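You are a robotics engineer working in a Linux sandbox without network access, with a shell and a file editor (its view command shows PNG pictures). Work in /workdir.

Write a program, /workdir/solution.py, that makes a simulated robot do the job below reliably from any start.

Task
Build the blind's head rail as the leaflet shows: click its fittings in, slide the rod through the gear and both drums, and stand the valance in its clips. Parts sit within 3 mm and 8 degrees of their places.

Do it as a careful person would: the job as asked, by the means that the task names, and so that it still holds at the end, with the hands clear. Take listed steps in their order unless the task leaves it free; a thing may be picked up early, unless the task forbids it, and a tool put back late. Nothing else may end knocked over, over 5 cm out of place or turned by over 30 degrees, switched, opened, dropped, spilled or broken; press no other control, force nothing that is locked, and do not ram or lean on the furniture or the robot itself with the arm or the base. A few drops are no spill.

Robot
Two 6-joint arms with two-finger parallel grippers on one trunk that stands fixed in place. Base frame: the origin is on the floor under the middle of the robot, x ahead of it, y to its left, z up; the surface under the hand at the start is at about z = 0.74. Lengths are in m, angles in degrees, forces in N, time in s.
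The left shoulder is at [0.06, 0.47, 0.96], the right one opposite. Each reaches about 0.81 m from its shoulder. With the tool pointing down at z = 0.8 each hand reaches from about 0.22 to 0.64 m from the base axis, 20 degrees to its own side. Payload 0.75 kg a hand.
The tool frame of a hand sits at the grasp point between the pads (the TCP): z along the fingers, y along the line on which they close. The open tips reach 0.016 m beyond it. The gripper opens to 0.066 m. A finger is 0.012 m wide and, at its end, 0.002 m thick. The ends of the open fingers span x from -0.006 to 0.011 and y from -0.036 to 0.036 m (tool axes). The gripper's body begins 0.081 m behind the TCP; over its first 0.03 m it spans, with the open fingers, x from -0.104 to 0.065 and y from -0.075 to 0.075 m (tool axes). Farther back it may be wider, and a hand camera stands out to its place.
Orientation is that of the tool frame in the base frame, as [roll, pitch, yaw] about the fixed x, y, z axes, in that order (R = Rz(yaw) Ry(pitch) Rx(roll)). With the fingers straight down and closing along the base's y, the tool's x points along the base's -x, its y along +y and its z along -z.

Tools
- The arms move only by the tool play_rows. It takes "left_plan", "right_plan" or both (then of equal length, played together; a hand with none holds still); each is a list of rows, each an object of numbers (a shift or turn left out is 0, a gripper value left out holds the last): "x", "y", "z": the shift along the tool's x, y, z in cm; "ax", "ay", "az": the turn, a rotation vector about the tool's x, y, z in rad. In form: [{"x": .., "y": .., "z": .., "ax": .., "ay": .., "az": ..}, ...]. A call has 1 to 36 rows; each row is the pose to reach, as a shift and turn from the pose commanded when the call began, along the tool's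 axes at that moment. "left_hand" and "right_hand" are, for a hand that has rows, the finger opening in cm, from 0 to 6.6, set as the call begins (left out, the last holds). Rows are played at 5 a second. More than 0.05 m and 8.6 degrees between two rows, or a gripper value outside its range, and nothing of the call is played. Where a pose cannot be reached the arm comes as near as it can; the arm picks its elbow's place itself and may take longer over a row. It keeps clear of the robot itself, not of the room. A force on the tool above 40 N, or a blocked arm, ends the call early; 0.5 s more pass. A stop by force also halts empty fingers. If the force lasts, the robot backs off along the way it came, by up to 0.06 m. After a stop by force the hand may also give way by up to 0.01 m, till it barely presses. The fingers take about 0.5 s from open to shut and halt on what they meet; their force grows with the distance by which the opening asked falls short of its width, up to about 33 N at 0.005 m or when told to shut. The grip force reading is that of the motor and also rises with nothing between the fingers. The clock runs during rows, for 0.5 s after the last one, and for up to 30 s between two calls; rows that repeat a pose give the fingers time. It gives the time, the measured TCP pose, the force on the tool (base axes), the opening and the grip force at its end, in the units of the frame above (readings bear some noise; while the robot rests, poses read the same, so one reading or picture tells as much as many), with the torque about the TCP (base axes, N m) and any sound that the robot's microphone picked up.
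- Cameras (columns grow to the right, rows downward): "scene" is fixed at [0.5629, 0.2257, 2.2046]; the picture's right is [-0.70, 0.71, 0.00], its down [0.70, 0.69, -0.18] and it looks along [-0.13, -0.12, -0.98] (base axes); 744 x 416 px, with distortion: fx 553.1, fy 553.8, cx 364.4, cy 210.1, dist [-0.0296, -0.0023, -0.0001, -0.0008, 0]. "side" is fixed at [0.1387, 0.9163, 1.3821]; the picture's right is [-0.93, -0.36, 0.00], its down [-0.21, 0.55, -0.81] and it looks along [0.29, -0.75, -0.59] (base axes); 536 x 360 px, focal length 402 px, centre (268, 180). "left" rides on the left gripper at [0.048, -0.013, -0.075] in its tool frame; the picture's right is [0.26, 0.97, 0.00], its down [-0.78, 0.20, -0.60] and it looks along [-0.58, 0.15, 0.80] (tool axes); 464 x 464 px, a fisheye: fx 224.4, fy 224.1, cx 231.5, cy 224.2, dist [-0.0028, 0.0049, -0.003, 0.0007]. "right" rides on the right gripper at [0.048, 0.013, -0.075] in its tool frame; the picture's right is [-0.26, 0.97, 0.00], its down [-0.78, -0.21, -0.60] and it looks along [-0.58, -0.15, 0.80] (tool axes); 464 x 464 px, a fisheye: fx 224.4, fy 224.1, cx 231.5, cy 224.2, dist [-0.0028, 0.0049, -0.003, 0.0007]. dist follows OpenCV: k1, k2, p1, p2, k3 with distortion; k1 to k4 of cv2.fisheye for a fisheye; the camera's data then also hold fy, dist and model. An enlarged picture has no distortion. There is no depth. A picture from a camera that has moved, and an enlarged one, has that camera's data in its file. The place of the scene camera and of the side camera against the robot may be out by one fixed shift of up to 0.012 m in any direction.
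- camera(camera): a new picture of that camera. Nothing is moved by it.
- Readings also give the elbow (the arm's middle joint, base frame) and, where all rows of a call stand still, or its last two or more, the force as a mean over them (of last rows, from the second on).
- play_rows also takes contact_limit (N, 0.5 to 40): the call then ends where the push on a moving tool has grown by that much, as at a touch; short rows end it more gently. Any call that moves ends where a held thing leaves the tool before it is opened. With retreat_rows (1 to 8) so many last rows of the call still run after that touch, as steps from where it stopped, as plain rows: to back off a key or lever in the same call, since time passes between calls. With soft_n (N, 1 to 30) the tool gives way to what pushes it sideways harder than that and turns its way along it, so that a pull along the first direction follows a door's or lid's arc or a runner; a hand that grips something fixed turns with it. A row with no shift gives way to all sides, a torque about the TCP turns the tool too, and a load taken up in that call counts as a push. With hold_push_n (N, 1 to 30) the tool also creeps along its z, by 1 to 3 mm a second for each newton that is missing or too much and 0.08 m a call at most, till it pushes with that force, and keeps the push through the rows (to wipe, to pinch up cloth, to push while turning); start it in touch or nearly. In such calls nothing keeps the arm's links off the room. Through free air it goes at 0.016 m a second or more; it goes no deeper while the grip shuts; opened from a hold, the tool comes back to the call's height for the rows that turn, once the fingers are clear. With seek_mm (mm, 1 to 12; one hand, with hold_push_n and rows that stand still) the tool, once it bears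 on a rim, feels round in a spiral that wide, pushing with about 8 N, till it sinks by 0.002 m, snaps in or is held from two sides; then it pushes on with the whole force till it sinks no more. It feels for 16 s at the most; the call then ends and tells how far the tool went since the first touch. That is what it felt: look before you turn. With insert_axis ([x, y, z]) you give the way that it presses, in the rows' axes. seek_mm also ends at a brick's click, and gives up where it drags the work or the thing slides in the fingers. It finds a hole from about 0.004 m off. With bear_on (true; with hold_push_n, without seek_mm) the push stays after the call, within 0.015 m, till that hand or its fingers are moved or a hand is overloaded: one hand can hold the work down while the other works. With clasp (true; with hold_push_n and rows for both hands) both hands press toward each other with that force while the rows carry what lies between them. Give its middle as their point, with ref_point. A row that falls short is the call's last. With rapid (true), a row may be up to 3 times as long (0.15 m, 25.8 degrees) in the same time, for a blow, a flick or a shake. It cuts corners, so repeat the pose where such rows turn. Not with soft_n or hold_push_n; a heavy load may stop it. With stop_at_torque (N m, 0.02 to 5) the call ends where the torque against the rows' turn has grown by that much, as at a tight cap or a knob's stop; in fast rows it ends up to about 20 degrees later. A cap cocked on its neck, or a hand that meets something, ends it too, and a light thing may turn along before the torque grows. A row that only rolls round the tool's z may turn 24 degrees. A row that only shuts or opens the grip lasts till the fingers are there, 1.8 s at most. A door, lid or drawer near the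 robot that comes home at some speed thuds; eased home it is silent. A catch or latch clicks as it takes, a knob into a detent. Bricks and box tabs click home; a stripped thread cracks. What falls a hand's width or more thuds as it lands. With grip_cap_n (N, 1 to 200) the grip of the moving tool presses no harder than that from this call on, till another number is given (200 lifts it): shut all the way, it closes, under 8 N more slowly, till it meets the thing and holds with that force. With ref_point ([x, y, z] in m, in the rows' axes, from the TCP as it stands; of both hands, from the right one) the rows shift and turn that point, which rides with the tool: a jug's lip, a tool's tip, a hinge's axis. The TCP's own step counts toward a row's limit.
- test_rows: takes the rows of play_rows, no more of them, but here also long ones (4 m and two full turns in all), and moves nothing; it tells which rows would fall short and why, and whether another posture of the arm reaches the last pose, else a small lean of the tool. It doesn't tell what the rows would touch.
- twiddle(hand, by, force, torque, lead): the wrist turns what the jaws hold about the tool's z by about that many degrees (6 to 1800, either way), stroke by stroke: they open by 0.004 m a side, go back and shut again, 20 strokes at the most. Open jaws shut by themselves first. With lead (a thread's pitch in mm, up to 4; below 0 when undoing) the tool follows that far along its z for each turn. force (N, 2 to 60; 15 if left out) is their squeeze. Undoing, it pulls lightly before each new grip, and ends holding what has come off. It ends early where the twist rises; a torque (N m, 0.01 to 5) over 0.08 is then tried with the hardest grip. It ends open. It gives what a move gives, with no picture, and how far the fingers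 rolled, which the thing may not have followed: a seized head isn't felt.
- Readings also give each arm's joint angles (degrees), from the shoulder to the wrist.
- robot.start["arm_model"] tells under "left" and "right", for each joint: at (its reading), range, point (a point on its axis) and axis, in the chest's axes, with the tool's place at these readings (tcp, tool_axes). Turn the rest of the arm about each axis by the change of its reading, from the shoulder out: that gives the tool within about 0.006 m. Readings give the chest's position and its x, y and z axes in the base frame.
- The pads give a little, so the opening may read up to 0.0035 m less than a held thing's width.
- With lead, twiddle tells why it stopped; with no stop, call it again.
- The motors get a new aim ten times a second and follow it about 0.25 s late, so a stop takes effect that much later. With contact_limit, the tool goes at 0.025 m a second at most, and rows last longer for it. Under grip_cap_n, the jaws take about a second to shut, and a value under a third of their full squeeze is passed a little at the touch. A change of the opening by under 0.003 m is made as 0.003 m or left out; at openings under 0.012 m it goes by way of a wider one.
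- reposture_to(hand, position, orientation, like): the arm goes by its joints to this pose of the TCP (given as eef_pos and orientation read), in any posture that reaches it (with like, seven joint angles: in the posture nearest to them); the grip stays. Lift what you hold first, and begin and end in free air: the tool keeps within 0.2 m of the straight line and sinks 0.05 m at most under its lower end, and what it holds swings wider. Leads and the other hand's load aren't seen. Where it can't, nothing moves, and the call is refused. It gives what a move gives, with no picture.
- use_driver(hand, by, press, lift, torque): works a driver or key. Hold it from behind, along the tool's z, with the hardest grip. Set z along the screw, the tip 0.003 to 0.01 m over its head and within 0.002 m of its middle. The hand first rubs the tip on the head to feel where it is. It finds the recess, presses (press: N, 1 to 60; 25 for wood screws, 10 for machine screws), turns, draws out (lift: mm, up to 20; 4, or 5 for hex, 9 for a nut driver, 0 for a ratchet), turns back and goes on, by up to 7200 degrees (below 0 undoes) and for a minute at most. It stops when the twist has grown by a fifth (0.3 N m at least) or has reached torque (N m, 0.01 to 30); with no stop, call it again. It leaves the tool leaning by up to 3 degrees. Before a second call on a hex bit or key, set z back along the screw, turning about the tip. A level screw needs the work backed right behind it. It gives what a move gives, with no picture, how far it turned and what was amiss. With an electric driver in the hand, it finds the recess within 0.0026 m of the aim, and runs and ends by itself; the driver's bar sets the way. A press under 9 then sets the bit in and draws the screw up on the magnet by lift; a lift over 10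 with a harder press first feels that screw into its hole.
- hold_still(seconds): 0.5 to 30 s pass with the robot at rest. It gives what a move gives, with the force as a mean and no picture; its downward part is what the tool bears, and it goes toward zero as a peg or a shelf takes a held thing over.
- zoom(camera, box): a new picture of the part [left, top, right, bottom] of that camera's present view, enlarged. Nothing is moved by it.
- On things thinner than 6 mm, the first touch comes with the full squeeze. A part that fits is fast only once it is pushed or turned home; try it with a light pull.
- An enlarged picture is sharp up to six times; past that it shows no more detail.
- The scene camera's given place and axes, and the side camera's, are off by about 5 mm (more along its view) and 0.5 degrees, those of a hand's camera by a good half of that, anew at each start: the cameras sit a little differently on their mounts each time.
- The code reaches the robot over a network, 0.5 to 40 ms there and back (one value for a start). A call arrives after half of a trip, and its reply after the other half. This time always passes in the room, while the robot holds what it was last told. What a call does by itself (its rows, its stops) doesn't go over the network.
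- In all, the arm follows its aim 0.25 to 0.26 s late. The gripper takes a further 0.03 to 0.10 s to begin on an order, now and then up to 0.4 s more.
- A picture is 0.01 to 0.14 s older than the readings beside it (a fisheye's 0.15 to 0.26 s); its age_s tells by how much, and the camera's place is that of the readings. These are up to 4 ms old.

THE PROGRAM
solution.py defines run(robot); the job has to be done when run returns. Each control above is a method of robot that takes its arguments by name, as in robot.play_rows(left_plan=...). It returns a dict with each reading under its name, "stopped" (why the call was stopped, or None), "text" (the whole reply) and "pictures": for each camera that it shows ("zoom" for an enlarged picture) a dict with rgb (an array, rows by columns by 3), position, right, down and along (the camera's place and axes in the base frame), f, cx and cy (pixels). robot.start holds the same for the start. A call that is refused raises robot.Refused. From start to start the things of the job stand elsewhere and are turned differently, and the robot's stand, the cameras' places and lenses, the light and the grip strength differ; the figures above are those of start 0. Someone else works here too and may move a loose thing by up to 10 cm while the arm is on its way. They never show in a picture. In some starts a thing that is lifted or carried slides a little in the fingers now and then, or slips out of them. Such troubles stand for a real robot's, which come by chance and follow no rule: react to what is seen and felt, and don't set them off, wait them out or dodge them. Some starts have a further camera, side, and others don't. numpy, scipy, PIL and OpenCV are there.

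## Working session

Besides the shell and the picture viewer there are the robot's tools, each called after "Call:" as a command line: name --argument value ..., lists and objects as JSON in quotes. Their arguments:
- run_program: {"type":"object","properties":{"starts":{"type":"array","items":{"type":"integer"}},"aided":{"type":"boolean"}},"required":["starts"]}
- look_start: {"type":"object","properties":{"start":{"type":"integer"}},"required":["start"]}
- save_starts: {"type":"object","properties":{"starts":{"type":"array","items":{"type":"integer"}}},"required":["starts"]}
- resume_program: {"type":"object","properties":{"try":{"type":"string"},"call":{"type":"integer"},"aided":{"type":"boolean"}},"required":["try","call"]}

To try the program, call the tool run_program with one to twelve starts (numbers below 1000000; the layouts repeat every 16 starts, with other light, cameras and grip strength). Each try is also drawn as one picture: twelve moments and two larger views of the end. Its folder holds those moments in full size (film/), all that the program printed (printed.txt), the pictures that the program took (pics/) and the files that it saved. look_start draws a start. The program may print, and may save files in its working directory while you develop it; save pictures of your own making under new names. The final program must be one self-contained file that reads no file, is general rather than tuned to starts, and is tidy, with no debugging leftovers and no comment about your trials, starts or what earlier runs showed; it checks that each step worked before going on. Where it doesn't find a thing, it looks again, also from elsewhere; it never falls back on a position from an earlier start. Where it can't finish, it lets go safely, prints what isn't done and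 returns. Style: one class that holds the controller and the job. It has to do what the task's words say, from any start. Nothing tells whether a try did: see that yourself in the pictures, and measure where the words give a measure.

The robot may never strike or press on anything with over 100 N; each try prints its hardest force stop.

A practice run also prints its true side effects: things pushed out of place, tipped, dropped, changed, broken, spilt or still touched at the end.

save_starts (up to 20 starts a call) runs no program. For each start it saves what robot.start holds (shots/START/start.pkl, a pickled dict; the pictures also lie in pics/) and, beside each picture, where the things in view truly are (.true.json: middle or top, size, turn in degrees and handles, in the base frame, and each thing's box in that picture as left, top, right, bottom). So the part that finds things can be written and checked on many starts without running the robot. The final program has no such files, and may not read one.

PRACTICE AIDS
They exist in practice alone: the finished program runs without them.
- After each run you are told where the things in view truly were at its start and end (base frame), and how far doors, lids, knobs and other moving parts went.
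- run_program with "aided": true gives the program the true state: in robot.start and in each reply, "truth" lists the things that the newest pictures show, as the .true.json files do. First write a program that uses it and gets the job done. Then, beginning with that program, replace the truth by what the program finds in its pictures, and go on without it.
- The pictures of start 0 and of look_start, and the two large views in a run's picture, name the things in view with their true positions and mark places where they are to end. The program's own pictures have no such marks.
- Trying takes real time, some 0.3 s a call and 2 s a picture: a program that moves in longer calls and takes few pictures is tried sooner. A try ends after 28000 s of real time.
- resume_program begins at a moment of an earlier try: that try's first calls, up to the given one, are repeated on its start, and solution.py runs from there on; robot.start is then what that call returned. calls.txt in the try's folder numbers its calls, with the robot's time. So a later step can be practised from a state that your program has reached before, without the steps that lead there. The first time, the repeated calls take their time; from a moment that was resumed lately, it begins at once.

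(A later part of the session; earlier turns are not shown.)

```bash
cd /workdir && cat dbg.py x6.py x8.py g1.py g2.py; cat src/e_find.py
```

```text
import pickle,time,traceback,os,io,sys
np.set_printoptions(precision=1,suppress=True,linewidth=200)
KN={k.name:k for k in FITTINGS+[RAIL,BOARD,REST,LEAFLET,ROD,VALANCE]}
KN.update({s.name:s for s in STEPS})
class Proxy:
    def __init__(s,robot): s.r=robot; s.n=0; s.start=robot.start; s.Refused=robot.Refused; s.t=0; s.f=open('calls.log','w'); s.truth=None
    def __getattr__(s,name):
        def call(**k):
            r=getattr(s.r,name)(**k); s.n+=1; s.t=r.get('time',s.t); s.truth=r.get('truth',s.truth)
            s.f.write(f'--- {s.n} {name}\n'+r['text']+'\n'); s.f.flush(); return r
        return call
def short(t): return t.kind.name.split()[-1][:4] if hasattr(t.kind,'name') else 'fing'
class J(HeadRailJob):
    save_pics=True
    def log(s,*a): s.lf.write(f'{s.robot.t:6.1f} c{s.robot.n} '+' '.join(str(x) for x in a)+'\n'); s.lf.flush()
    def __init__(s,robot):
        s.lf=open('log.txt','w'); s.npic=0; os.makedirs('ov',exist_ok=True); super().__init__(Proxy(robot))
    def read(s,reply):
        r=super().read(reply)
        for l in reply['text'].splitlines():
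            if l.startswith('heard'): s.log('  SOUND',l)
        if reply.get('stopped'): s.log('STOP',reply['stopped'])
        return r
    def measure(s,picture,camera,things,*a,**k):
        before=[s.relative(t,camera) for t in things]; g=super().measure(picture,camera,things,*a,**k)
        if things and things[0].at is None: return g
        s.npic+=1; C=s.place(camera)
        s.log(f'  look{s.npic}',' '.join(f'{short(t)}{getattr(t,"found",0)*100:.0f}'+(f'{C[:3,:3]@gap(s.relative(t,camera),b)[:3]/MM}' if k<2 else '') for k,(t,b) in enumerate(zip(things,before))))
        if s.save_pics:
            items=[(t.kind.body,s.relative(t,camera)) for t in things]+[(b,inverse(C)@f) for b,f in s.screens(camera,things)]
            im=(255*(np.clip(picture['rgb'][...,::-1],0,255)/255.)**0.75).astype(np.uint8); im=cv2.resize(im,None,fx=2,fy=2,interpolation=cv2.INTER_CUBIC)
            for k in range(len(things)):
                e=edge_samples(picture,items,k,4,1500)
                for u,v in (project(picture,apply(items[k][1],e.points))+0.5)*2-0.5: cv2.circle(im,(int(u*16),int(v*16)),14,[(0,255,0),(0,0,255),(255,0,255),(0,255,255),(255,255,0)][k%5],-1,cv2.LINE_AA,4)
            cv2.imwrite(f'ov/{s.npic:03d}.jpg',im)
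        return g
    def err(s,arm,tool): return gap(s.place(arm)@TIP,tool@TIP)/DOUBT_UNITS
    def notice_shift(s,picture,camera,thing):
        b=thing.frame.copy(); super().notice_shift(picture,camera,thing)
        if not np.array_equal(b,thing.frame): s.log('  SHIFT',short(thing),'held' if thing.parent in s.arms else '',gap(thing.frame,b)/DOUBT_UNITS)
    def sink(s,arm,tool,*a,**k):
        n=s.robot.n; e=s.err(arm,tool); super().sink(arm,tool,*a,**k); s.log('  sink',s.robot.n-n,e[:3],'->',s.err(arm,tool),round(arm.drag[1]/DEG,2))
    def set_fingers(s,arm,o): super().set_fingers(arm,o); s.log(f'  fingers {o/MM:.1f} -> {arm.width/MM:.1f}')
    def bear_down(s,arm,force,*a,**k):
        T=s.place(arm); r=super().bear_down(arm,force,*a,**k); s.log('  bear',force[2],s.err(arm,T)); return r
    def pick(s,thing,leg):
        s.log('PICK',short(thing),leg.arm.name,f'w{leg.width/MM:.0f} o{leg.opening/MM:.0f} legs{leg.legs} cost{leg.cost:.1f}',s.middle_of(thing)/MM,'z',(s.place(thing)@leg.grip)[:3,2]*10); super().pick(thing,leg)
        s.log('  in hand',gap(inverse(TIP)@thing.frame@leg.grip@TIP,np.eye(4))/DOUBT_UNITS)
    def put_down(s,thing,leg): s.log('PUT',short(thing),leg.frame[:3,3]/MM); super().put_down(thing,leg)
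    def offset(s,thing,seat):
        r=super().offset(thing,seat); s.log('  offset',r,rotvec(s.relative(thing,s.rail)[:3,:3]@seat[:3,:3].T)/DEG); return r
    def insert(s,thing,leg,*a):
        s.log('INSERT',short(thing),f'release{leg.release/MM:.0f}','z',(leg.frame@inverse(thing.frame))[:3,2]*10); r=super().insert(thing,leg,*a); s.log('  seated',r,thing.frame[:3,3]/MM,rotvec(thing.frame[:3,:3])/DEG); return r
    def slide(s,arm,tip,*a):
        super().slide(arm,tip,*a); s.log('  slide',round(tip),apply(s.relative(arm.held,s.rail),ROD_TIP*MM*X)/MM,rotvec(s.relative(arm.held,s.rail)[:3,:3])/DEG)
    def watch_rod(s,arm):
        super().watch_rod(arm); s.log('  watched',apply(s.relative(arm.held,s.rail),ROD_TIP*MM*X)/MM)
    def pull_rod(s,rod,until): s.log('PULL',round(s.rod_tip(rod),1)); super().pull_rod(rod,until)
    def survey(s):
        s.log('SURVEY'); super().survey(); s.log('  lost',[short(t) for t in s.things if t.lost])
    def take_note(s,thing,seen,camera):
        if s.robot.t>40: s.log('  NOTE',short(thing),s.middle_of(thing)/MM,'->',apply(seen.frame,seen.kind.body.centre)/MM,'up',seen.frame[2,:3],f'f{seen.found:.2f} c{seen.colour:.2f} m{seen.merit:.1f}')
        super().take_note(thing,seen,camera)
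    def inspect(s,thing,spot):
        s.log('INSPECT',short(thing),spot/MM); r=super().inspect(thing,spot); s.log('  ->',r); return r
    def recover(s): s.log('TROUBLE',sys.exc_info()[1] or s.last); super().recover()
    def fit_part(s,step):
        try: return super().fit_part(step)
        except Exception as e: s.last=str(e); raise
    def fit_rod(s,step):
        try: return super().fit_rod(step)
        except Exception as e: s.last=str(e); raise
    def fit(s,picture,camera,things):
        s.nfit=getattr(s,'nfit',0)+1; return super().fit(picture,camera,things)
    def snap(s,camera,box=None):
        p=super().snap(camera,box); os.makedirs('raw',exist_ok=True); cv2.imwrite(f'raw/{s.robot.n:04d}.png',p['rgb'][...,::-1])
        node=s.scene if camera=='scene' else s.arms[camera=='right'].camera
        if node is not s.scene:
            with open(f'raw/{s.robot.n:04d}.pkl','wb') as f: s.pickler(f).dump(dict({k:v for k,v in s.__dict__.items() if k not in('robot','lf','table_marks')},shot=({k:v for k,v in p.items() if k!='rgb'},node)))
        return p
    def pickler(s,f):
        for a in s.arms: a.lens=dict(a.lens,rgb=np.zeros(a.lens['rgb'].shape[:2]+(0,)))
        class P(pickle.Pickler):
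            def persistent_id(p,o): return next((n for n,k in KN.items() if k is o),None) if isinstance(o,Record) else None
        return P(f)
    def checkpoint(s,name):
        with open(f'ck_{name}.pkl','wb') as f: s.pickler(f).dump({k:v for k,v in s.__dict__.items() if k not in('robot','lf')})
        s.log('CHECKPOINT',name,'rail',s.place(s.rail)[:3,3]/MM)
    def restore(s,fn):
        class U(pickle.Unpickler):
            def persistent_load(p,n): return KN[n]
        s.__dict__.update(U(open(fn,'rb')).load())
def run(robot):
    j=J(robot); t0=time.time()
    try:
        j.prepare(); j.checkpoint('prep')
        for k,step in enumerate(STEPS): j.carry_out(step); j.checkpoint(f's{k}')
        for arm in j.arms: j.park(arm)
        j.log('DONE')
    except Exception: j.log(traceback.format_exc())
    j.log('real',time.time()-t0,'cpu',time.process_time())
AXIS=23.7
def rod_grips():
    tools=[shift(x) @ turn(X, roll) @ turn(Y, -lean) @ turn(Z, 0) @ DOWN @ shift(z=4) @ inverse(TIP) for x in (0,-25,-50) for roll in range(-45,46,15) for lean in range(0,46,5)]
    costs=[ (abs(x+25)/50)*0.5 for x in (0,-25,-50) for roll in range(-45,46,15) for lean in range(0,46,5)]
    return Record(tools=np.array(tools),widths=np.full(len(tools),6*MM),costs=np.array(costs))
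ROD.grips=rod_grips()
ROD.body=solid([barrel([(-176, 1.5), (-168, 3.2), (168, 3.2), (176, 1.5)], sides=16)],0,1.5)
VALANCE.grips=grips(VALANCE,[((x,0,45),Y,6,x/60) for x in (0,30,60)])
class K(J):
    def tipx(s): return apply(s.relative(s.rod,s.rail),(0.176,0,0))/MM
    def slide(s,arm,tip,roll,step=6*MM):
        tool=s.place(s.rail)@shift(tip-176,0,AXIS)@turn(X,roll)@inverse(s.rod.frame)
        s.glide(arm,tool,step,apply(s.rod.frame,(0.176,0,0)))
        s.log('  slide',tip,s.tipx(),rotvec(s.relative(s.rod,s.rail)[:3,:3])/DEG,'F',arm.force)
    def lookrod(s,arm):
        s.loosen(s.rail,(2,0.7,0,0,0,0.2)); s.loosen(s.rod,(0.3,0.1,0.3,0.1,0.3,0.2),TIP[:3,3])
        s.look(arm,[s.rod,s.rail],apply(s.place(s.rod),(0.15,0,0))); s.log('  seen',s.tipx(),s.place(s.rail)[:3,3]/MM)
    def thread(s,arm,until):
        roll=rotvec(s.relative(s.rod,s.rail)[:3,:3])[0]/DEG
        for mouth in (-185,-120,80):
            if s.tipx()[0]<mouth+6 and until>mouth+12:
                for attempt in range(4):
                    s.slide(arm,mouth-10,roll); s.lookrod(arm)
                    s.slide(arm,mouth-4,roll,3*MM); s.slide(arm,mouth+12,roll,3*MM); s.lookrod(arm)
                    if s.tipx()[0]>mouth+6: break
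                else: raise RuntimeError('blocked')
        s.slide(arm,until,roll)
    def rodstep(s):
        rod=s.rod=s.thing_of(ROD); rod.frame=rod.frame@turn(X,-30)
        goals=[s.place(s.rail)@shift(-200-176,0,AXIS)@turn(X,r) for r in range(-45,46,15)]
        leg=s.plan(rod,goals); arm=leg.arm
        s.log('ROD',arm.name,leg.cost,leg.opening,(leg.grip@TIP)[:3,3]/MM,(s.place(rod)@leg.grip)[:3,2],(leg.frame@leg.grip)[:3,2])
        s.go_to(arm,s.place(rod)@leg.grip,leg.opening)
        s.look(arm,[rod]); tool=s.place(rod)@leg.grip
        s.glide(arm,shift(z=14)@tool); s.look(arm,[rod]); tool=s.place(rod)@leg.grip
        s.sink(arm,tool,5*MM); s.set_fingers(arm,0)
        s.attach(rod,arm,np.zeros(6)); s.loosen(rod,(0.3,1,0.5,1,0.5,0.5),TIP[:3,3]); arm.held=rod
        s.glide(arm,s.raised(arm,s.place(arm))); s.look(arm,[rod],None,0); s.log('in hand',gap(leg.grip@rod.frame,np.eye(4))/DOUBT_UNITS)
        goal=leg.frame@inverse(rod.frame)
        s.glide(arm,s.raised(arm,goal)); s.look(arm,[rod,s.rail])
        seat=shift(-200-176,0,AXIS)@turn(X,rotvec(s.relative(rod,s.rail)[:3,:3])[0]/DEG)
        s.glide(arm,s.place(s.rail)@seat@inverse(rod.frame),8*MM)
        s.checkpoint('rod0')
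        grip_x=(inverse(rod.frame)@TIP)[0,3]/MM
        s.thread(arm,-204+176-grip_x); s.lookrod(arm)
        for k in range(3):
            s.let_go(arm,0.02); tip=s.tipx()[0]
            s.restate(rod,s.rail,shift(tip-176,0,AXIS),(1,0.5,0.5,0,0.3,0.3))
            s.glide(arm,s.raised(arm,s.place(arm)),8*MM); s.look(arm,[rod,s.rail]); s.log('FREE',s.tipx(),rotvec(rod.frame[:3,:3])/DEG)
            s.checkpoint(f'rod{k+1}')
            if s.tipx()[0]>150: break
            c=[s.place(s.rail)@shift(-50,0,AXIS)@turn(X,r)@turn(Y,-l)@DOWN@shift(z=4)@inverse(TIP) for r in (-15,0,15) for l in (0,10,20,30)]
            far=s.place(s.rail)@shift(75)@inverse(s.place(s.rail))
            tool=min(c,key=lambda T:s.posture_cost(arm,T)+s.posture_cost(arm,far@T)); local=inverse(s.place(s.rail))@tool
            s.go_to(arm,tool,0.02); s.look(arm,[rod,s.rail]); tool=s.place(s.rail)@local
            s.glide(arm,shift(z=25)@tool); s.sink(arm,tool,5*MM); s.set_fingers(arm,0)
            s.attach(rod,arm,np.zeros(6)); s.loosen(rod,(0.3,1,0.5,1,0.5,0.5),TIP[:3,3]); arm.held=rod
            s.thread(arm,min(s.tipx()[0]+75,153)); s.lookrod(arm)
    def valance(s):
        val=s.thing_of(VALANCE); leg=s.plan(val,[s.place(s.rail)@VALANCE_PLACE]); arm=leg.arm
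        s.log('VAL',arm.name,leg.cost,leg.opening,(leg.grip@TIP)[:3,3]/MM,(s.place(val)@leg.grip)[:3,2])
        s.go_to(arm,s.place(val)@leg.grip,leg.opening)
        s.look(arm,[val]); tool=s.place(val)@leg.grip
        s.glide(arm,shift(z=16)@tool); s.look(arm,[val]); tool=s.place(val)@leg.grip
        s.sink(arm,tool,5*MM); s.set_fingers(arm,0)
        s.attach(val,arm,np.zeros(6)); s.loosen(val,(0.3,1,0.5,2,0.5,0.5),TIP[:3,3]); arm.held=val
        s.glide(arm,s.raised(arm,s.place(arm)),8*MM); s.look(arm,[val],None,0); s.log('in hand',gap(leg.grip@val.frame,np.eye(4))/DOUBT_UNITS)
        def goal(h,y=0): return s.place(s.rail)@shift(0,y,h)@VALANCE_PLACE@inverse(val.frame)
        def off(): return gap(s.relative(val,s.rail),VALANCE_PLACE)/DOUBT_UNITS
        s.glide(arm,s.raised(arm,goal(0,-3))); s.look(arm,[val,s.rail]); s.log('off',off())
        s.glide(arm,goal(44,-3),8*MM); s.sink(arm,goal(26,-3),4*MM); s.look(arm,[val,s.rail]); s.log('off',off())
        s.glide(arm,goal(22,0.5),4*MM); s.log('off',off()); s.sink(arm,goal(-1,0.5),3*MM); s.log('off',off()); s.look(arm,[val,s.rail]); s.log('off',off())
        s.bear_down(arm,-10*Z,apply(s.place(arm),TIP[:3,3])); s.log('off',off())
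        s.let_go(arm,0.02); s.restate(val,s.rail,VALANCE_PLACE,(2,1,2,2,0.5,0.3)); s.glide(arm,s.raised(arm,s.place(arm)),8*MM); s.look(arm,[val,s.rail]); s.log('off',off())
def run(robot):
    j=K.__new__(K); j.lf=open('log.txt','w'); os.makedirs('ov',exist_ok=True); j.robot=Proxy(robot); j.robot.n=277; t0=time.time()
    j.restore('/workdir/runs/021_start25/ck_s7.pkl')
    try:
        j.rodstep(); j.checkpoint('rod')
    except Exception: j.log(traceback.format_exc())
    j.log('real',time.time()-t0)
from f13 import *
def desc(j,t,p):
    if p is None: return 'NONE'
    T=j.place(t)@p.grip; U=p.frame@p.grip
    return f"{p.arm.name[0]}{p.legs}{'H' if p.hangs else ''}{'T%.0f'%(np.linalg.norm(p.twist)/DEG) if p.twist.any() else ''}:{p.cost:.1f}(w{p.width/MM:.0f},{np.arccos(-T[2,2])/DEG:.0f}>{np.arccos(-U[2,2])/DEG:.0f})"
def diag(j,t,frames,least):
    k=t.kind; ob=j.obstacles([t]); out=[]
    for arm in j.arms:
        n=0; ok=[]
        for F in frames:
            c=j.posture_cost(arm,F@k.grips.tools)
            for g in np.flatnonzero(np.isfinite(c)):
                if hand_room(F@k.grips.tools[g],k.grips.widths[g],[])<MM: continue
                n+=1
                if np.isfinite(j.opening_for(F@k.grips.tools[g],k.grips.widths[g],ob,(k.body,F),least)[0]): ok.append((round(k.grips.widths[g]/MM),round(np.arccos(-(F@k.grips.tools[g])[2,2])/DEG)))
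        out.append(f'{arm.name[0]} reach{n} free{len(ok)} {sorted(set(ok))[:4]}')
    return ' | '.join(out)
def make(s):
    L,j,pic=setup(s); j.rail=[t for t in j.things if t.kind is RAIL][0]
    for t in j.things: t.step=None
    j.table_marks=np.vstack([apply(j.place(t),t.kind.body.corners) for t in j.things]); return j
if __name__=='__main__':
  for s in map(int,sys.argv[1:]):
    j=make(s); txt=[]; t0=time.time(); extra=[]; m=j.rail_move()
    if m is not None:
        p=j.plan(j.rail,[pose(m)@j.place(j.rail)]); txt.append(f'RAIL{m[:2]/MM} {desc(j,j.rail,p)}')
        if p: j.rail.frame=p.frame
    for st in STEPS:
        c=[t for t in j.things if t.kind is st.kind and t.step is None]
        if not c: continue
        if st.kind is ROD: t=c[0]
        else:
            for again in (0,1):
                t1=time.time(); ways=[(t,j.next_leg(t,j.seats(st))) for t in c]; t,p=min(ways,key=lambda w:w[1].cost if w[1] else 99)
                if p is None and st.kind is CLIP and not again:
                    v=j.thing_of(VALANCE); q=j.next_leg(v,j.standing_places(v)); txt.append('ASIDE '+desc(j,v,q))
                    if q: j.restate(v,None,q.frame,np.ones(6)); txt.append(f'{q.frame[:2,3]/MM} {math.atan2(q.frame[1,0],q.frame[0,0])/DEG:.0f}'); continue
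                break
            if p is None or p.cost>4.5 or st.kind in (CLIP,VALANCE): txt.append(st.kind.name.split()[-1][:3]+' '+desc(j,t,p)+(f' {time.time()-t1:.0f}s' if time.time()-t1>12 else ''))
            if p is None:
                extra.append(f'   {st.name}: goal {diag(j,t,j.seats(st),3*MM)}  spots {len(j.free_spots(t))}')
                for u in c: extra.append(f'       from {j.middle_of(u)[:2]/MM} {diag(j,u,[j.place(u)],5*MM)}')
        j.restate(t,j.rail,st.seat,np.ones(6)); t.step=st
    print(s,round(time.time()-t0),' '.join(txt),*['\n'+e for e in extra],flush=True)
from g1 import *
def upto(s,n):
    j=make(s); m=j.rail_move()
    if m is not None: j.rail.frame=pose(m)@j.rail.frame
    for st in STEPS[:n]:
        c=[t for t in j.things if t.kind is st.kind and t.step is None]; c.sort(key=lambda t:j.middle_of(t)[0]); t=c[0]; j.restate(t,j.rail,st.seat,np.ones(6)); t.step=st
    st=STEPS[n]; return j,st,[t for t in j.things if t.kind is st.kind and t.step is None][0]
if __name__=='__main__':
  for s,n in((28,1),(27,3),(18,10),(22,13)):
    j,st,t=upto(s,n); print(s,st.name,j.middle_of(t),j.place(t)[:3,:3].round(2).tolist())
    print(' spots',(j.free_spots(t)[:,:2]*100).round().astype(int).tolist())
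    for u in j.things:
        if u is not t and u.step is None and (u.kind in FITTINGS or u.kind is VALANCE): u.lost=True
    t0=time.time(); print(' ghost',desc(j,t,j.next_leg(t,j.seats(st))),time.time()-t0)
    if n>=10:
        tools,widths,costs,tw=j.ways_to_hold(t,True); F=j.place(t); ob=j.obstacles([t]); rows=[]
        for k in range(len(t.kind.grips.tools),len(tools)):
            T=F@tools[k]; o=min(widths[k]+0.016,OPEN); rows.append((widths[k]/MM,np.linalg.norm(tw[k])/DEG,np.arccos(-T[2,2])/DEG,hand_room(T,widths[k],[])/MM,hand_room(T,o,ob)/MM,min(hand_room(shift(z=up)@T,o,[(t.kind.body,F)]) for up in(0,8,16))/MM))
        print(np.unique(np.array(rows).round(1),axis=0)[:22])


# ---------------------------------------------------------------- finding things in a view from above

GRAIN = 0.8 * MM                            # the size of a pixel on the table
WORK_AREA = (0.15, 0.86, -0.46, 0.82)       # x from, x to, y from, y to


def overhead(views, area):
    """Joins pictures from one place, a list of (picture, camera pose), into one that looks straight down."""
    eye = views[0][1][:3, 3]
    xs, ys = np.arange(area[1], area[0], -GRAIN), np.arange(area[3], area[2], -GRAIN)
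    grid = np.stack(np.broadcast_arrays(xs[:, None], ys[None], TABLE), -1)
    total, weights = np.zeros(grid.shape, np.float32), np.zeros(grid.shape[:2], np.float32)
    coarse = cv2.resize(grid, None, fx=0.25, fy=0.25, interpolation=cv2.INTER_AREA)
    for picture, camera in views:
        points = apply(inverse(camera), coarse)
        pixels = project(picture, points)
        inside = in_picture(picture, points, pixels, 1).astype(np.uint8)
        weight = np.minimum(cv2.distanceTransform(inside, cv2.DIST_L1, 3), 6) ** 2 * (picture['f'] / 1000) ** 8
        pixels, weight = (cv2.resize(a.astype(np.float32), None, fx=4, fy=4) for a in (pixels, weight))
        window = np.s_[:min(len(xs), len(weight)), :min(len(ys), weight.shape[1])]
        total[window] += (sample(picture['rgb'], pixels) * weight[..., None])[window]
        weights[window] += weight[window]
    valid = weights > 0
    rgb = total / np.where(valid, weights, 1)[..., None]
    rgb[~valid] = np.median(rgb[::5, ::5][valid[::5, ::5]], axis=0)
    return dict(rgb=rgb, valid=valid, position=eye, right=-Y, down=-X, along=-Z, f=(eye[2] - TABLE) / GRAIN,
                cx=(ys[0] - eye[1]) / GRAIN + 0.5, cy=(xs[0] - eye[0]) / GRAIN + 0.5)


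def spot_at(picture, camera, pixel, height):
    """The point on the table under the place, this high above it, that a pixel of a view from above shows."""
    ray = camera[:3, :3] @ (pixel[0] + 0.5 - picture['cx'], pixel[1] + 0.5 - picture['cy'], picture['f'])
    return camera[:3, 3] + ray * (TABLE + height - camera[2, 3]) / ray[2] - height * Z


def silhouette(picture, body, frame, mask=None, value=1):
    """The pixels that a body covers; its pose is given in the camera's frame."""
    mask = np.zeros(picture['rgb'].shape[:2], np.uint8) if mask is None else mask
    for corners in np.split(project(picture, apply(frame, body.corners)), body.splits):
        cv2.fillConvexPoly(mask, cv2.convexHull(np.rint(np.clip(corners, -4000, 4000) * 8).astype(np.int32)), value, shift=3)
    return mask


def outline_matches(picture, camera, body, frames, reach, cell, others=()):
    """Slides each of these poses over the table, and gives the best place of each with how well its edges match."""
    if ('maps', cell) not in picture:
        maps = direction_maps(prepare(picture), np.s_[:, :], cell)
        maps = cv2.GaussianBlur(cv2.dilate(maps, np.ones((2, 2), np.uint8), anchor=(1, 1)), (0, 0), 0.8)
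        picture['maps', cell] = np.ascontiguousarray((maps - 0.5 * cv2.blur(maps, (11, 11))).transpose(2, 0, 1))
    span, back, matches = int(reach / GRAIN / cell), inverse(camera), []
    maps = picture['maps', cell]
    for frame in frames:
        edges = edge_samples(picture, [(body, back @ frame), *others], 0, 3.0, 70)
        if len(edges.points) < 10:
            continue
        pixels, normals, _ = edge_geometry(picture, back @ frame, edges)
        directions = np.rint(np.arctan2(normals[:, 1], normals[:, 0]) * 8 / math.pi).astype(int) % 8
        score = np.zeros((2 * span + 1, 2 * span + 1), np.float32)
        for (u, v), direction, weight in zip(((pixels + 0.5) / cell + 0.5).astype(int) - span, directions, edges.weight):
            patch = maps[direction, max(v, 0):max(v + 2 * span + 1, 0), max(u, 0):max(u + 2 * span + 1, 0)]
            score[max(-v, 0):max(-v, 0) + patch.shape[0], max(-u, 0):max(-u, 0) + patch.shape[1]] += np.float32(weight) * patch
        v, u = np.unravel_index(score.argmax(), score.shape)
        step = camera[:3, :2] @ (u - span, v - span) * cell * (camera[2, 3] - frame[2, 3] - 0.01) / picture['f']
        matches.append((score.max() / edges.weight.sum(), pose((*step[:2], 0)) @ frame))
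    return sorted(matches, key=lambda match: -match[0])


def lying_spread(camera, frame, place, spin, lift=0.1, tilt=0.1):
    """The spread, in the camera's axes, of a pose that may be off along the table (mm, degrees)."""
    return np.kron(np.eye(2), camera[:3, :3].T) @ np.diag(np.array([place, place, lift, tilt, tilt, spin]) * np.repeat([MM, DEG], 3))


def tints(picture):
    """Each pixel's colour against the table's around it."""
    if 'tints' not in picture:
        red, green, blue = np.log(prepare(picture)['smooth'][::2, ::2] + 4).transpose(2, 0, 1)
        colour = np.stack([(red + green + blue) / 3, red - green, blue - green], -1)
        valid = picture['valid'][::2, ::2]
        small, known = colour[::4, ::4], valid[::4, ::4]
        points = small[known][::7] / (0.25, 0.03, 0.04)
        table = np.broadcast_to(points[np.argmax([(np.abs(points - p).max(1) < 1).sum() for p in points[::20]]) * 20]
                                * (0.25, 0.03, 0.04), small.shape)
        for _ in range(2):
            weight = (known & (np.abs(small - table) < (0.35, 0.06, 0.08)).all(2)).astype(np.float32)[..., None]
            table = ((cv2.GaussianBlur(small * weight, (0, 0), 10) + 0.01 * table)
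                     / (cv2.GaussianBlur(weight, (0, 0), 10)[..., None] + 0.01))
        picture['tints'] = (colour - cv2.resize(table.astype(np.float32), colour.shape[1::-1])) * valid[..., None]
    return picture['tints']


def likeness(picture, kind):
    """How much each pixel, at half the picture's size, has this kind's colour rather than the table's."""
    def distance(shade):
        return cv2.transform(((tints(picture) - shade[:3]) / shade[3:]) ** 2, np.ones((1, 3)))

    if kind.name not in picture:
        own = np.exp(-np.min([distance(shade) for shade in kind.tint], axis=0) / 4)
        picture[kind.name] = own * (1 - np.exp(-distance(np.float32([0, 0, 0, 0.25, 0.04, 0.05])) / 3))
    return picture[kind.name]


def colour_spots(picture, camera, kind, free, most):
    """Places and turns at which a patch of this kind's colour and size stands out from what is around it."""
    field = cv2.resize((likeness(picture, kind) - 0.3 * kind.long) * free, None, fx=0.5, fy=0.5, interpolation=cv2.INTER_AREA)
    middle = np.array(field.shape[::-1]) * 2
    spot = spot_at(picture, camera, middle, 0)
    best, turns = np.zeros_like(field), np.zeros_like(field)
    for yaw in range(-126, -53, 4) if kind.long else range(0, 180, 30):
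        shape = silhouette(picture, kind.body, inverse(camera) @ pose(spot) @ turn(Z, yaw) @ kind.rests[0])
        shape = cv2.resize(shape.astype(np.float32), field.shape[::-1], interpolation=cv2.INTER_AREA)
        ring = cv2.dilate(shape, np.ones((9, 9), np.uint8)) - cv2.dilate(shape, np.ones((3, 3), np.uint8))
        left, top, width, height = cv2.boundingRect(np.vstack([cv2.findNonZero(ring), [[middle // 4]]]).astype(np.int32))
        kernel = (shape / shape.sum() - ring / ring.sum())[top:top + height, left:left + width]
        score = cv2.filter2D(field, -1, kernel, anchor=tuple(int(v) for v in middle // 4 - (left, top)),
                             borderType=cv2.BORDER_CONSTANT)
        turns[score > best], best = yaw, np.maximum(best, score)
    spots = []
    while len(spots) < most and best.max() > 0.08:
        v, u = np.unravel_index(best.argmax(), best.shape)
        spots.append((spot_at(picture, camera, (4 * u + 2, 4 * v + 2), 0), float(turns[v, u])))
        cv2.circle(best, (int(u), int(v)), 9, 0, -1)
    return spots


def near_board(known, point):
    """Whether a small thing at this point may be lying on the board or leaning on it."""
    return any(body is BOARD.body and (np.abs(apply(inverse(frame), point)[:2]) < body.high[:2] + 0.028).all()
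               for body, frame in known)


def sighting(picture, camera, kind, spot, yaw, known, free):
    """The pose near a spot in which this kind of thing explains the picture best, or None."""
    back, best = inverse(camera), None
    others = [(body, back @ frame) for body, frame in known if body is not BOARD.body
              and np.linalg.norm(apply(frame, body.centre) - spot) < body.radius + 0.1]
    yaws = yaw + np.arange(-6, 6.1, 1) if kind.long else range(0, 180 if kind.rolls else 360, 10)
    leaning = not kind.long and near_board(known, spot)
    for rest in kind.rests:
        frames = [pose(spot + leaning * 0.003 * Z) @ turn(Z, angle) @ rest for angle in yaws]
        matches = outline_matches(picture, camera, kind.body, frames, 0.06 if kind.long else 0.02, 2, others)
        for match, frame in matches[:6 if leaning else 3]:
            if match < 0.15 or (best and match < 0.8 * best.match):
                break
            spread = lying_spread(camera, frame, 2, 1 if kind.long else 6, *((3, 10) if leaning else ()))
            fit = fit_edges(picture, [(kind.body, back @ frame), *others], 1, spread, leaning or kind.long)
            if fit is not None:
                shape = silhouette(picture, kind.body, fit.frames[0])
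                colour = float(likeness(picture, kind)[(shape[::2, ::2] > 0) & free].sum() / (shape[::2, ::2].sum() + 1))
                merit = math.sqrt(fit.amount[0]) * (fit.found[0] - 0.22) * min(colour / 0.35, 1)
                if best is None or merit > best.merit:
                    best = Record(kind=kind, frame=camera @ fit.frames[0], found=fit.found[0], colour=colour, merit=merit,
                                  match=match, shape=shape, leaning=leaning)
    return best


def find_things(picture, camera, wanted, known):
    """Looks for the wanted kinds (one entry for each thing) apart from the known things, a list of (body, pose)."""
    wanted, taken = list(wanted), np.zeros(picture['rgb'].shape[:2], np.uint8)
    under, margin = taken.copy(), np.ones((5, 5), np.uint8)
    for body, frame in known:
        silhouette(picture, body, inverse(camera) @ frame, under if body is BOARD.body else taken)
    colour = tints(picture)
    wooden = (cv2.dilate(under, margin)[::2, ::2] > 0) & (colour[..., 1] < 0.2 - 0.17 * colour[..., 0]) & (colour[..., 2] < 0)
    free = ((cv2.dilate(taken, margin) == 0) & picture['valid'])[::2, ::2] & ~wooden
    sightings = [sighting(picture, camera, kind, spot, yaw, known, free) for kind in {id(kind): kind for kind in wanted}.values()
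                 for spot, yaw in colour_spots(picture, camera, kind, free, 2 if kind.long else 6)]
    found = []
    for seen in sorted(filter(None, sightings), key=lambda seen: -seen.merit):
        fresh = (seen.shape > taken).sum() > 0.6 * seen.shape.sum()
        if fresh and seen.merit > 1.2 and any(kind is seen.kind for kind in wanted):
            wanted.pop([kind is seen.kind for kind in wanted].index(True))
            taken |= seen.shape
            found.append(seen)
    return found
```

```bash
cd /workdir && cat src/b_fit.py; cat f13.py | head -40; ls runs | tail -30; du -sh runs; df -h /workdir | tail -1
```

```text
# ---------------------------------------------------------------- fitting the edges of solids to a picture

def prepare(picture):
    """Adds the smoothed picture and its colour gradients, scaled so that 1 is a faint edge."""
    if 'slopes' not in picture:
        raw = np.asarray(picture['rgb'], np.float32)
        smooth = cv2.GaussianBlur(raw, (0, 0), 0.8)
        slopes = [cv2.Sobel(smooth, cv2.CV_32F, 1 - k, k, scale=0.125) for k in (0, 1)]
        size = np.sqrt((slopes[0] ** 2 + slopes[1] ** 2).mean(2))
        noise = float(np.percentile(size[::3, ::3], 35))
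        picture.update(smooth=smooth, slopes=slopes,
                       faint=0.4 + 2.0 * noise + 0.012 * cv2.blur(smooth.mean(2), (5, 5)))
    return picture


def edge_samples(picture, items, index, step=3.0, most=500):
    """The visible edge samples of one of the items, a list of (body, its pose in the camera's frame)."""
    body, frame = items[index][:2]
    eye = inverse(frame)[:3, 3]
    sight = eye - body.points
    first, second = (sight * body.first).sum(1), (sight * body.second).sum(1)
    distance = np.linalg.norm(sight, axis=1)
    outline = first * second < 0
    density = body.spacing * picture['f'] / distance / step
    chosen = np.flatnonzero((outline | (body.sharp & (first > 0))) & (body.rank < density))
    seen = apply(frame, body.points[chosen])
    chosen = chosen[in_picture(picture, seen, project(picture, seen))]
    if len(chosen) > 2 * most:
        chosen = chosen[body.rank[chosen] < np.minimum(density[chosen], 1) * 2 * most / len(chosen)]
    sight, n1, n2 = unit(sight[chosen]), body.first[chosen], body.second[chosen]
    outward = unit(np.cross(body.along[chosen], sight))
    outward *= np.sign((outward * (n1 + n2)).sum(1, keepdims=True) + 1e-12)
    probes = apply(frame, body.points[chosen] + 0.3 * MM * sight + 0.05 * MM * unit(n1 + n2))
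    clear = np.ones(len(chosen), bool)
    for other, place, *_ in items:
        back = inverse(place)
        clear[clear] = ~blocked(other, back[:3, 3], apply(back, probes[clear]))
    clear &= np.linalg.norm(np.cross(body.along[chosen], sight), axis=1) > 0.3
    bulge = np.where(outline[chosen, None], outward, unit(n1 + n2))
    core = (n1 + n2) / np.maximum(1 + (n1 * n2).sum(1, keepdims=True), 0.5)
    points = body.points[chosen] + body.fillet[chosen] * (bulge - core)
    weight = np.where(body.hollow[chosen], 0.4, np.where(outline[chosen], 1.0, 0.6))
    chosen = chosen[clear]
    return Record(index=chosen, points=points[clear], along=body.along[chosen], outward=outward[clear],
                  weight=weight[clear], outline=outline[chosen] & ~body.hollow[chosen])


def edge_geometry(picture, frame, edges):
    """Pixels, outward normals in the picture, and how a nudge of the pose moves each sample along its normal."""
    points = apply(frame, edges.points)
    pixels = project(picture, points)
    rates = np.stack([project(picture, points + 1e-6 * axis) - pixels for axis in (X, Y, Z)], -1) * 1e6
    tangent = unit(np.einsum('nij,nj->ni', rates, edges.along @ frame[:3, :3].T))
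    normal = np.stack([-tangent[:, 1], tangent[:, 0]], -1)
    pull = np.einsum('ni,nij->nj', normal, rates)
    sign = np.sign((pull * (edges.outward @ frame[:3, :3].T)).sum(1, keepdims=True) + 1e-12)
    pull *= sign
    return pixels, normal * sign, np.hstack([pull, np.cross(points - frame[:3, 3], pull)])


def edge_profiles(picture, pixels, normal, reach):
    """How clearly the picture shows an edge of each sample's direction, pixel by pixel along its normal."""
    offsets = np.arange(-reach, reach + 1, dtype=np.float32)
    spots = pixels[:, None] + offsets[None, :, None] * normal[:, None]
    gx, gy = (np.mean([sample(slope, spots + run * normal[:, None, ::-1] * (1, -1)) for run in range(-4, 5, 2)], axis=0)
              for slope in picture['slopes'])
    nx, ny = normal[:, None, :1].astype(np.float32), normal[:, None, 1:].astype(np.float32)
    across = np.sqrt(((gx * nx + gy * ny) ** 2).mean(2))
    along = np.sqrt(((gy * nx - gx * ny) ** 2).mean(2))
    strength = (np.maximum(across - 1.2 * along, 0) / sample(picture['faint'], spots))[:, 1:-1]
    left, middle, right = across[:, :-2], across[:, 1:-1], across[:, 2:]
    peak = (middle >= left) & (middle > right)
    fine = 0.5 * (left - right) / np.minimum(left - 2 * middle + right, -1e-6)
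    quality = strength ** 2 / (0.25 + strength ** 2) * (0.7 + 0.3 * np.tanh(strength / 4))
    return offsets[1:-1] + np.clip(fine, -0.5, 0.5), np.where(peak, quality, 0)


def match_edges(picture, items, frames, samples, reach):
    """For all samples: the candidate edges, and the rates by which the items' nudges move the samples."""
    rows, offsets, qualities = [], [], []
    for k, (frame, edges) in enumerate(zip(frames, samples)):
        if len(edges.points):
            pixels, normal, rates = edge_geometry(picture, frame, edges)
            offset, quality = edge_profiles(picture, pixels, normal, reach)
            row = np.zeros((len(rates), 6 * len(frames)))
            row[:, 6 * k:6 * k + 6] = rates
            rows.append(row)
            offsets.append(offset)
            qualities.append(quality)
    return np.vstack(rows), np.vstack(offsets), np.vstack(qualities)


def best_match(offsets, qualities, moved, width):
    miss = offsets - moved[:, None]
    support = qualities * np.exp(-0.5 * (miss / width) ** 2)
    best = support.argmax(1)[:, None]
    return np.take_along_axis(miss, best, 1)[:, 0], np.take_along_axis(support, best, 1)[:, 0]


def fit_edges(picture, items, count, spread, search=True, trust=0.05):
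    """Fits the first `count` items to the picture; the others only hide things.

    `spread` maps independent unit errors to the items' nudges. The result holds the fitted poses, the
    information that the picture gives on their nudges, and for each item the share of its edges that were found.
    """
    prepare(picture)
    start = [item[1] for item in items[:count]]

    def placed(errors):
        steps = (spread @ errors).reshape(-1, 6)
        return [nudge(frame, step) for frame, step in zip(start, steps)]

    def visible(frames, step, most):
        scene = [(item[0], frame) for item, frame in zip(items, frames)] + list(items[count:])
        return [edge_samples(picture, scene, k, step, most) for k in range(count)]

    def descend(errors, rates, offsets, qualities, weight, widths):
        change = np.zeros(len(errors))
        for width in widths:
            miss, support = best_match(offsets, qualities, rates @ change, width)
            pull = weight * support / (support + 0.25) * trust * 4 / width ** 2
            change += np.linalg.solve(rates.T @ (rates * pull[:, None]) + np.eye(len(errors)),
                                      rates.T @ (pull * miss) - errors - change)
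        miss, support = best_match(offsets, qualities, rates @ change, widths[-1])
        merit = (weight * support).sum() * trust * 4 - 0.5 * (errors + change) @ (errors + change)
        return errors + change, merit

    guesses = [np.zeros(spread.shape[1])]
    samples = visible(start, 5.0, 160)
    if sum(len(edges.points) for edges in samples) < 8:
        return None
    if search:
        guesses += coarse_guesses(picture, start, samples, spread)
    outcomes = []
    for errors in guesses:
        frames = placed(errors)
        if errors.any():
            samples = visible(frames, 5.0, 160)
        if sum(len(edges.points) for edges in samples) >= 8:
            weight = np.concatenate([edges.weight for edges in samples])
            for reach, widths in ((9, (3.0, 2.5, 2.0)), (5, (1.6, 1.2, 1.0))):
                rates, offsets, qualities = match_edges(picture, items, placed(errors), samples, reach)
                errors, merit = descend(errors, rates @ spread, offsets, qualities, weight, widths)
            outcomes.append((merit, errors))
    errors = max(outcomes, key=lambda outcome: outcome[0])[1]
    samples = visible(placed(errors), 2.5, 450)
    weight = np.concatenate([edges.weight for edges in samples])
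    if len(weight) < 8:
        return None
    for widths in ((1.2, 1.0, 0.8), (0.8, 0.7, 0.7)):
        rates, offsets, qualities = match_edges(picture, items, placed(errors), samples, 4)
        before = errors
        errors, _ = descend(errors, rates @ spread, offsets, qualities, weight, widths)
    miss, support = best_match(offsets, qualities, rates @ spread @ (errors - before), 0.8)
    pull = weight * support / (support + 0.25) * trust * 4 / 0.7 ** 2
    owner = np.concatenate([np.full(len(edges.points), k) for k, edges in enumerate(samples)])
    amount = np.bincount(owner, weight, count)
    return Record(frames=placed(errors), errors=errors, information=rates.T @ (rates * pull[:, None]),
                  gradient=rates.T @ (pull * miss), amount=amount, samples=samples, miss=miss, support=support,
                  found=np.bincount(owner, weight * support, count) / np.maximum(amount, 1e-9))


def direction_maps(picture, window, cell):
    """For eight directions: how clearly each cell of the window shows an edge that runs that way."""
    gx, gy = (slope[window] for slope in picture['slopes'])
    xx, yy, xy = (a[..., 0] * b[..., 0] + a[..., 1] * b[..., 1] + a[..., 2] * b[..., 2]
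                  for a, b in ((gx, gx), (gy, gy), (gx, gy)))
    size = np.hypot(xx - yy, 2 * xy) + np.float32(1e-6)
    strength = size / (3 * picture['faint'][window] ** 2)
    quality = strength / (3 + strength) * (0.6 + 0.4 * strength / (40 + strength))
    cosine, sine = (xx - yy) / size, 2 * xy / size
    maps = []
    for k in range(8):
        match = np.maximum(cosine * np.float32(math.cos(k * math.pi / 4)) + sine * np.float32(math.sin(k * math.pi / 4)), 0)
        maps.append(cv2.dilate(quality * match * match, np.ones((cell, cell), np.uint8), anchor=(0, 0))[::cell, ::cell])
    return np.stack(maps, -1)


def coarse_guesses(picture, frames, samples, spread, keep=3):
    """Errors within the spread under which the samples fall near edges of their own direction."""
    pixels, normals, rates = [], [], []
    for k, (frame, edges) in enumerate(zip(frames, samples)):
        if len(edges.points):
            here, normal, _ = edge_geometry(picture, frame, edges)
            steps = [project(picture, apply(nudge(frame, 1e-5 * step), edges.points)) - here for step in np.eye(6)]
            pixels.append(here)
            normals.append(normal)
            rates.append(np.stack(steps, -1) * 1e5 @ spread[6 * k:6 * k + 6])
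    pixels, normals, rates = np.vstack(pixels), np.vstack(normals), np.vstack(rates)
    weight = np.concatenate([edges.weight for edges in samples]).astype(np.float32)
    _, sizes, axes = np.linalg.svd(rates.reshape(-1, rates.shape[2]) / math.sqrt(len(rates)), full_matrices=False)
    axes, sizes = axes[sizes > 0.3], sizes[sizes > 0.3]
    if not len(sizes) or sizes[0] < 0.8:
        return []
    rates = (rates @ axes.T).astype(np.float32)
    reach = min(3.5 * sizes[0] + 6, 120)
    left, top = np.maximum(pixels.min(0) - reach, 0).astype(int)
    right, bottom = (pixels.max(0) + reach).astype(int)
    cell = 2 if sizes[0] > 4 else 1
    maps = direction_maps(picture, (slice(top, bottom), slice(left, right)), cell)
    direction = np.rint(np.arctan2(normals[:, 1], normals[:, 0]) * 8 / math.pi).astype(int)[:, None] % 8
    base = ((pixels - (left, top) + 0.5) / cell).astype(np.float32)
    random = np.random.default_rng(0)
    crowd = random.normal(size=(1500, len(sizes))) * 1.25
    for width in np.geomspace(max(sizes[0] / 3.5, 1.8), 1.3, 4):
        span = 2 * int(0.7 * width / cell + 0.5) + 1
        field = cv2.GaussianBlur(cv2.dilate(maps, np.ones((span, span), np.uint8)), (0, 0), 0.6 * width / cell)
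        field -= 0.5 * cv2.blur(field, (4 * span + 5, 4 * span + 5))
        u, v = (np.clip(base[:, k:k + 1] + rates[:, k] @ (crowd.T / cell).astype(np.float32), 0,
                        field.shape[1 - k] - 1).astype(np.int32) for k in (0, 1))
        merit = weight @ field[v, u, direction] / weight.sum() - 0.002 * (crowd ** 2).sum(1)
        order, leaders = np.argsort(-merit)[:300], []
        while len(order) and len(leaders) < 10:
            leaders.append(crowd[order[0]])
            order = order[np.linalg.norm((crowd[order] - leaders[-1]) * sizes, axis=1) > 1.5 * width]
        scatter = np.minimum(0.8 * width / sizes, 0.8)
        crowd = np.vstack([leaders] + [leader + random.normal(size=(90, len(sizes))) * scatter for leader in leaders])
    return [leader @ axes for leader in leaders[:keep]]
from f9 import *
class R: pass
def setup(s):
    L=LOG(s); r=R(); r.start=L['start']; j=HeadRailJob(r); j.things=[]; pic=scene_of(L); C=j.place(j.scene)
    fn=f'/tmp/found{s}.pkl'
    ALL={k.name:k for k in FITTINGS+[RAIL,BOARD,REST,LEAFLET,ROD,VALANCE]}
    if not os.path.exists(fn):
        known=[(PLATFORM,np.eye(4))]; big=find_things(pic,C,[RAIL,BOARD,REST],known); out=[(f.kind,f.frame,False) for f in big]
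        for f in big:
            if f.kind is REST: out+=[(VALANCE,f.frame@shift(0,43.3,6),False),(ROD,f.frame@shift(0,0,19)@turn(X,30),False)]
        for w in ([LEAFLET],[k for k in FITTINGS for _ in range(k.count)]):
            out+=[(f.kind,f.frame,f.leaning) for f in find_things(pic,C,w,known+[(k.body,F) for k,F,_ in out])]
        pickle.dump([(k.name,F,l) for k,F,l in out],open(fn,'wb'))
    for n,F,l in pickle.load(open(fn,'rb')):
        t=j.add_node(F,None,np.array((200,200,3,8,8,30) if l else (200,200,0.1,0.1,0.1,30)),kind=ALL[n],lost=False); j.things.append(t); j.sighted(t,j.scene,F,np.array((2,2,3,8,8,3) if l else (2,1,0.1,0.1,0.1,0.3) if t.kind.long else (0.7,0.7,0.1,0.1,0.1,2)))
    return L,j,pic
def anchor(j,pic,t):
    return
    back=inverse(j.place(j.scene)); items=[(t.kind.body,back@j.place(t))]+[(b,back@f) for b,f in j.screens(j.scene,[t])]
    rates=j.relative_rates(t,j.scene); 
    lean=j.covariance[t.at+2,t.at+2]>1e-6
    fit=fit_edges(pic,items,1,lying_spread(j.place(j.scene),None,1,2,*((1,3) if lean else ())),False)
    fit.rates=rates; fit.floor=np.repeat([0.4*MM,0.4*MM/t.kind.body.radius],3)**2; fit.step=gap(fit.frames[0],items[0][1])
    P=np.diag([1,1,0,0,0,1.]) if not lean else np.eye(6)
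    j.learn(fit,[True])
if __name__=='__main__':
  for s in map(int,sys.argv[1:]):
    L,j,pic=setup(s)
    for t in j.things: anchor(j,pic,t)
    t0=time.time(); ims=[]
    for h,q,T,p in L['views']:
        if p.get('model')!='fisheye': continue
        arm=j.arms[h=='right']; j.note_joints(arm,q); arm.width=0.066
        first=not hasattr(arm,'seen'); arm.seen=True
        fg=j.measure(p,arm.camera,j.fingers(arm))
        vis=sorted([(j.in_view(p,arm.camera,t),k) for k,t in enumerate(j.things)],reverse=True)
        ts=[j.things[k] for v,k in vis if v>80 and j.things[k].kind is not LEAFLET][:10]
        before=j.place(arm); g=j.measure(p,arm.camera,ts); d=gap(j.place(arm),before)
        print(s,h[0],fg*1,' '.join(f'{t.kind.name.split()[-1][:2]}{t.found*100:.0f}' for t in ts),'|',d[:3]/MM,d[3:]/DEG)
    print('time',round(time.time()-t0,1),[a.errors[:6]/DEG for a in j.arms],[np.sqrt(np.diag(j.covariance))[a.at:a.at+6]/DEG for a in j.arms])
016_start18
016_start19
016_start20
016_start21
016_start22
016_start23
017_start24
017_start25
017_start26
017_start27
017_start28
017_start29
017_start30
017_start31
018_start24
018_start25
019_start24
020_start24
021_start24
021_start25
021_start29
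022_start25
023_start37
023_start39
023_start40
023_start41
023_start44
023_start45
023_start46
023_start47
2.0G	runs
/dev/vda        252G  3.8G   78G   5% /
```

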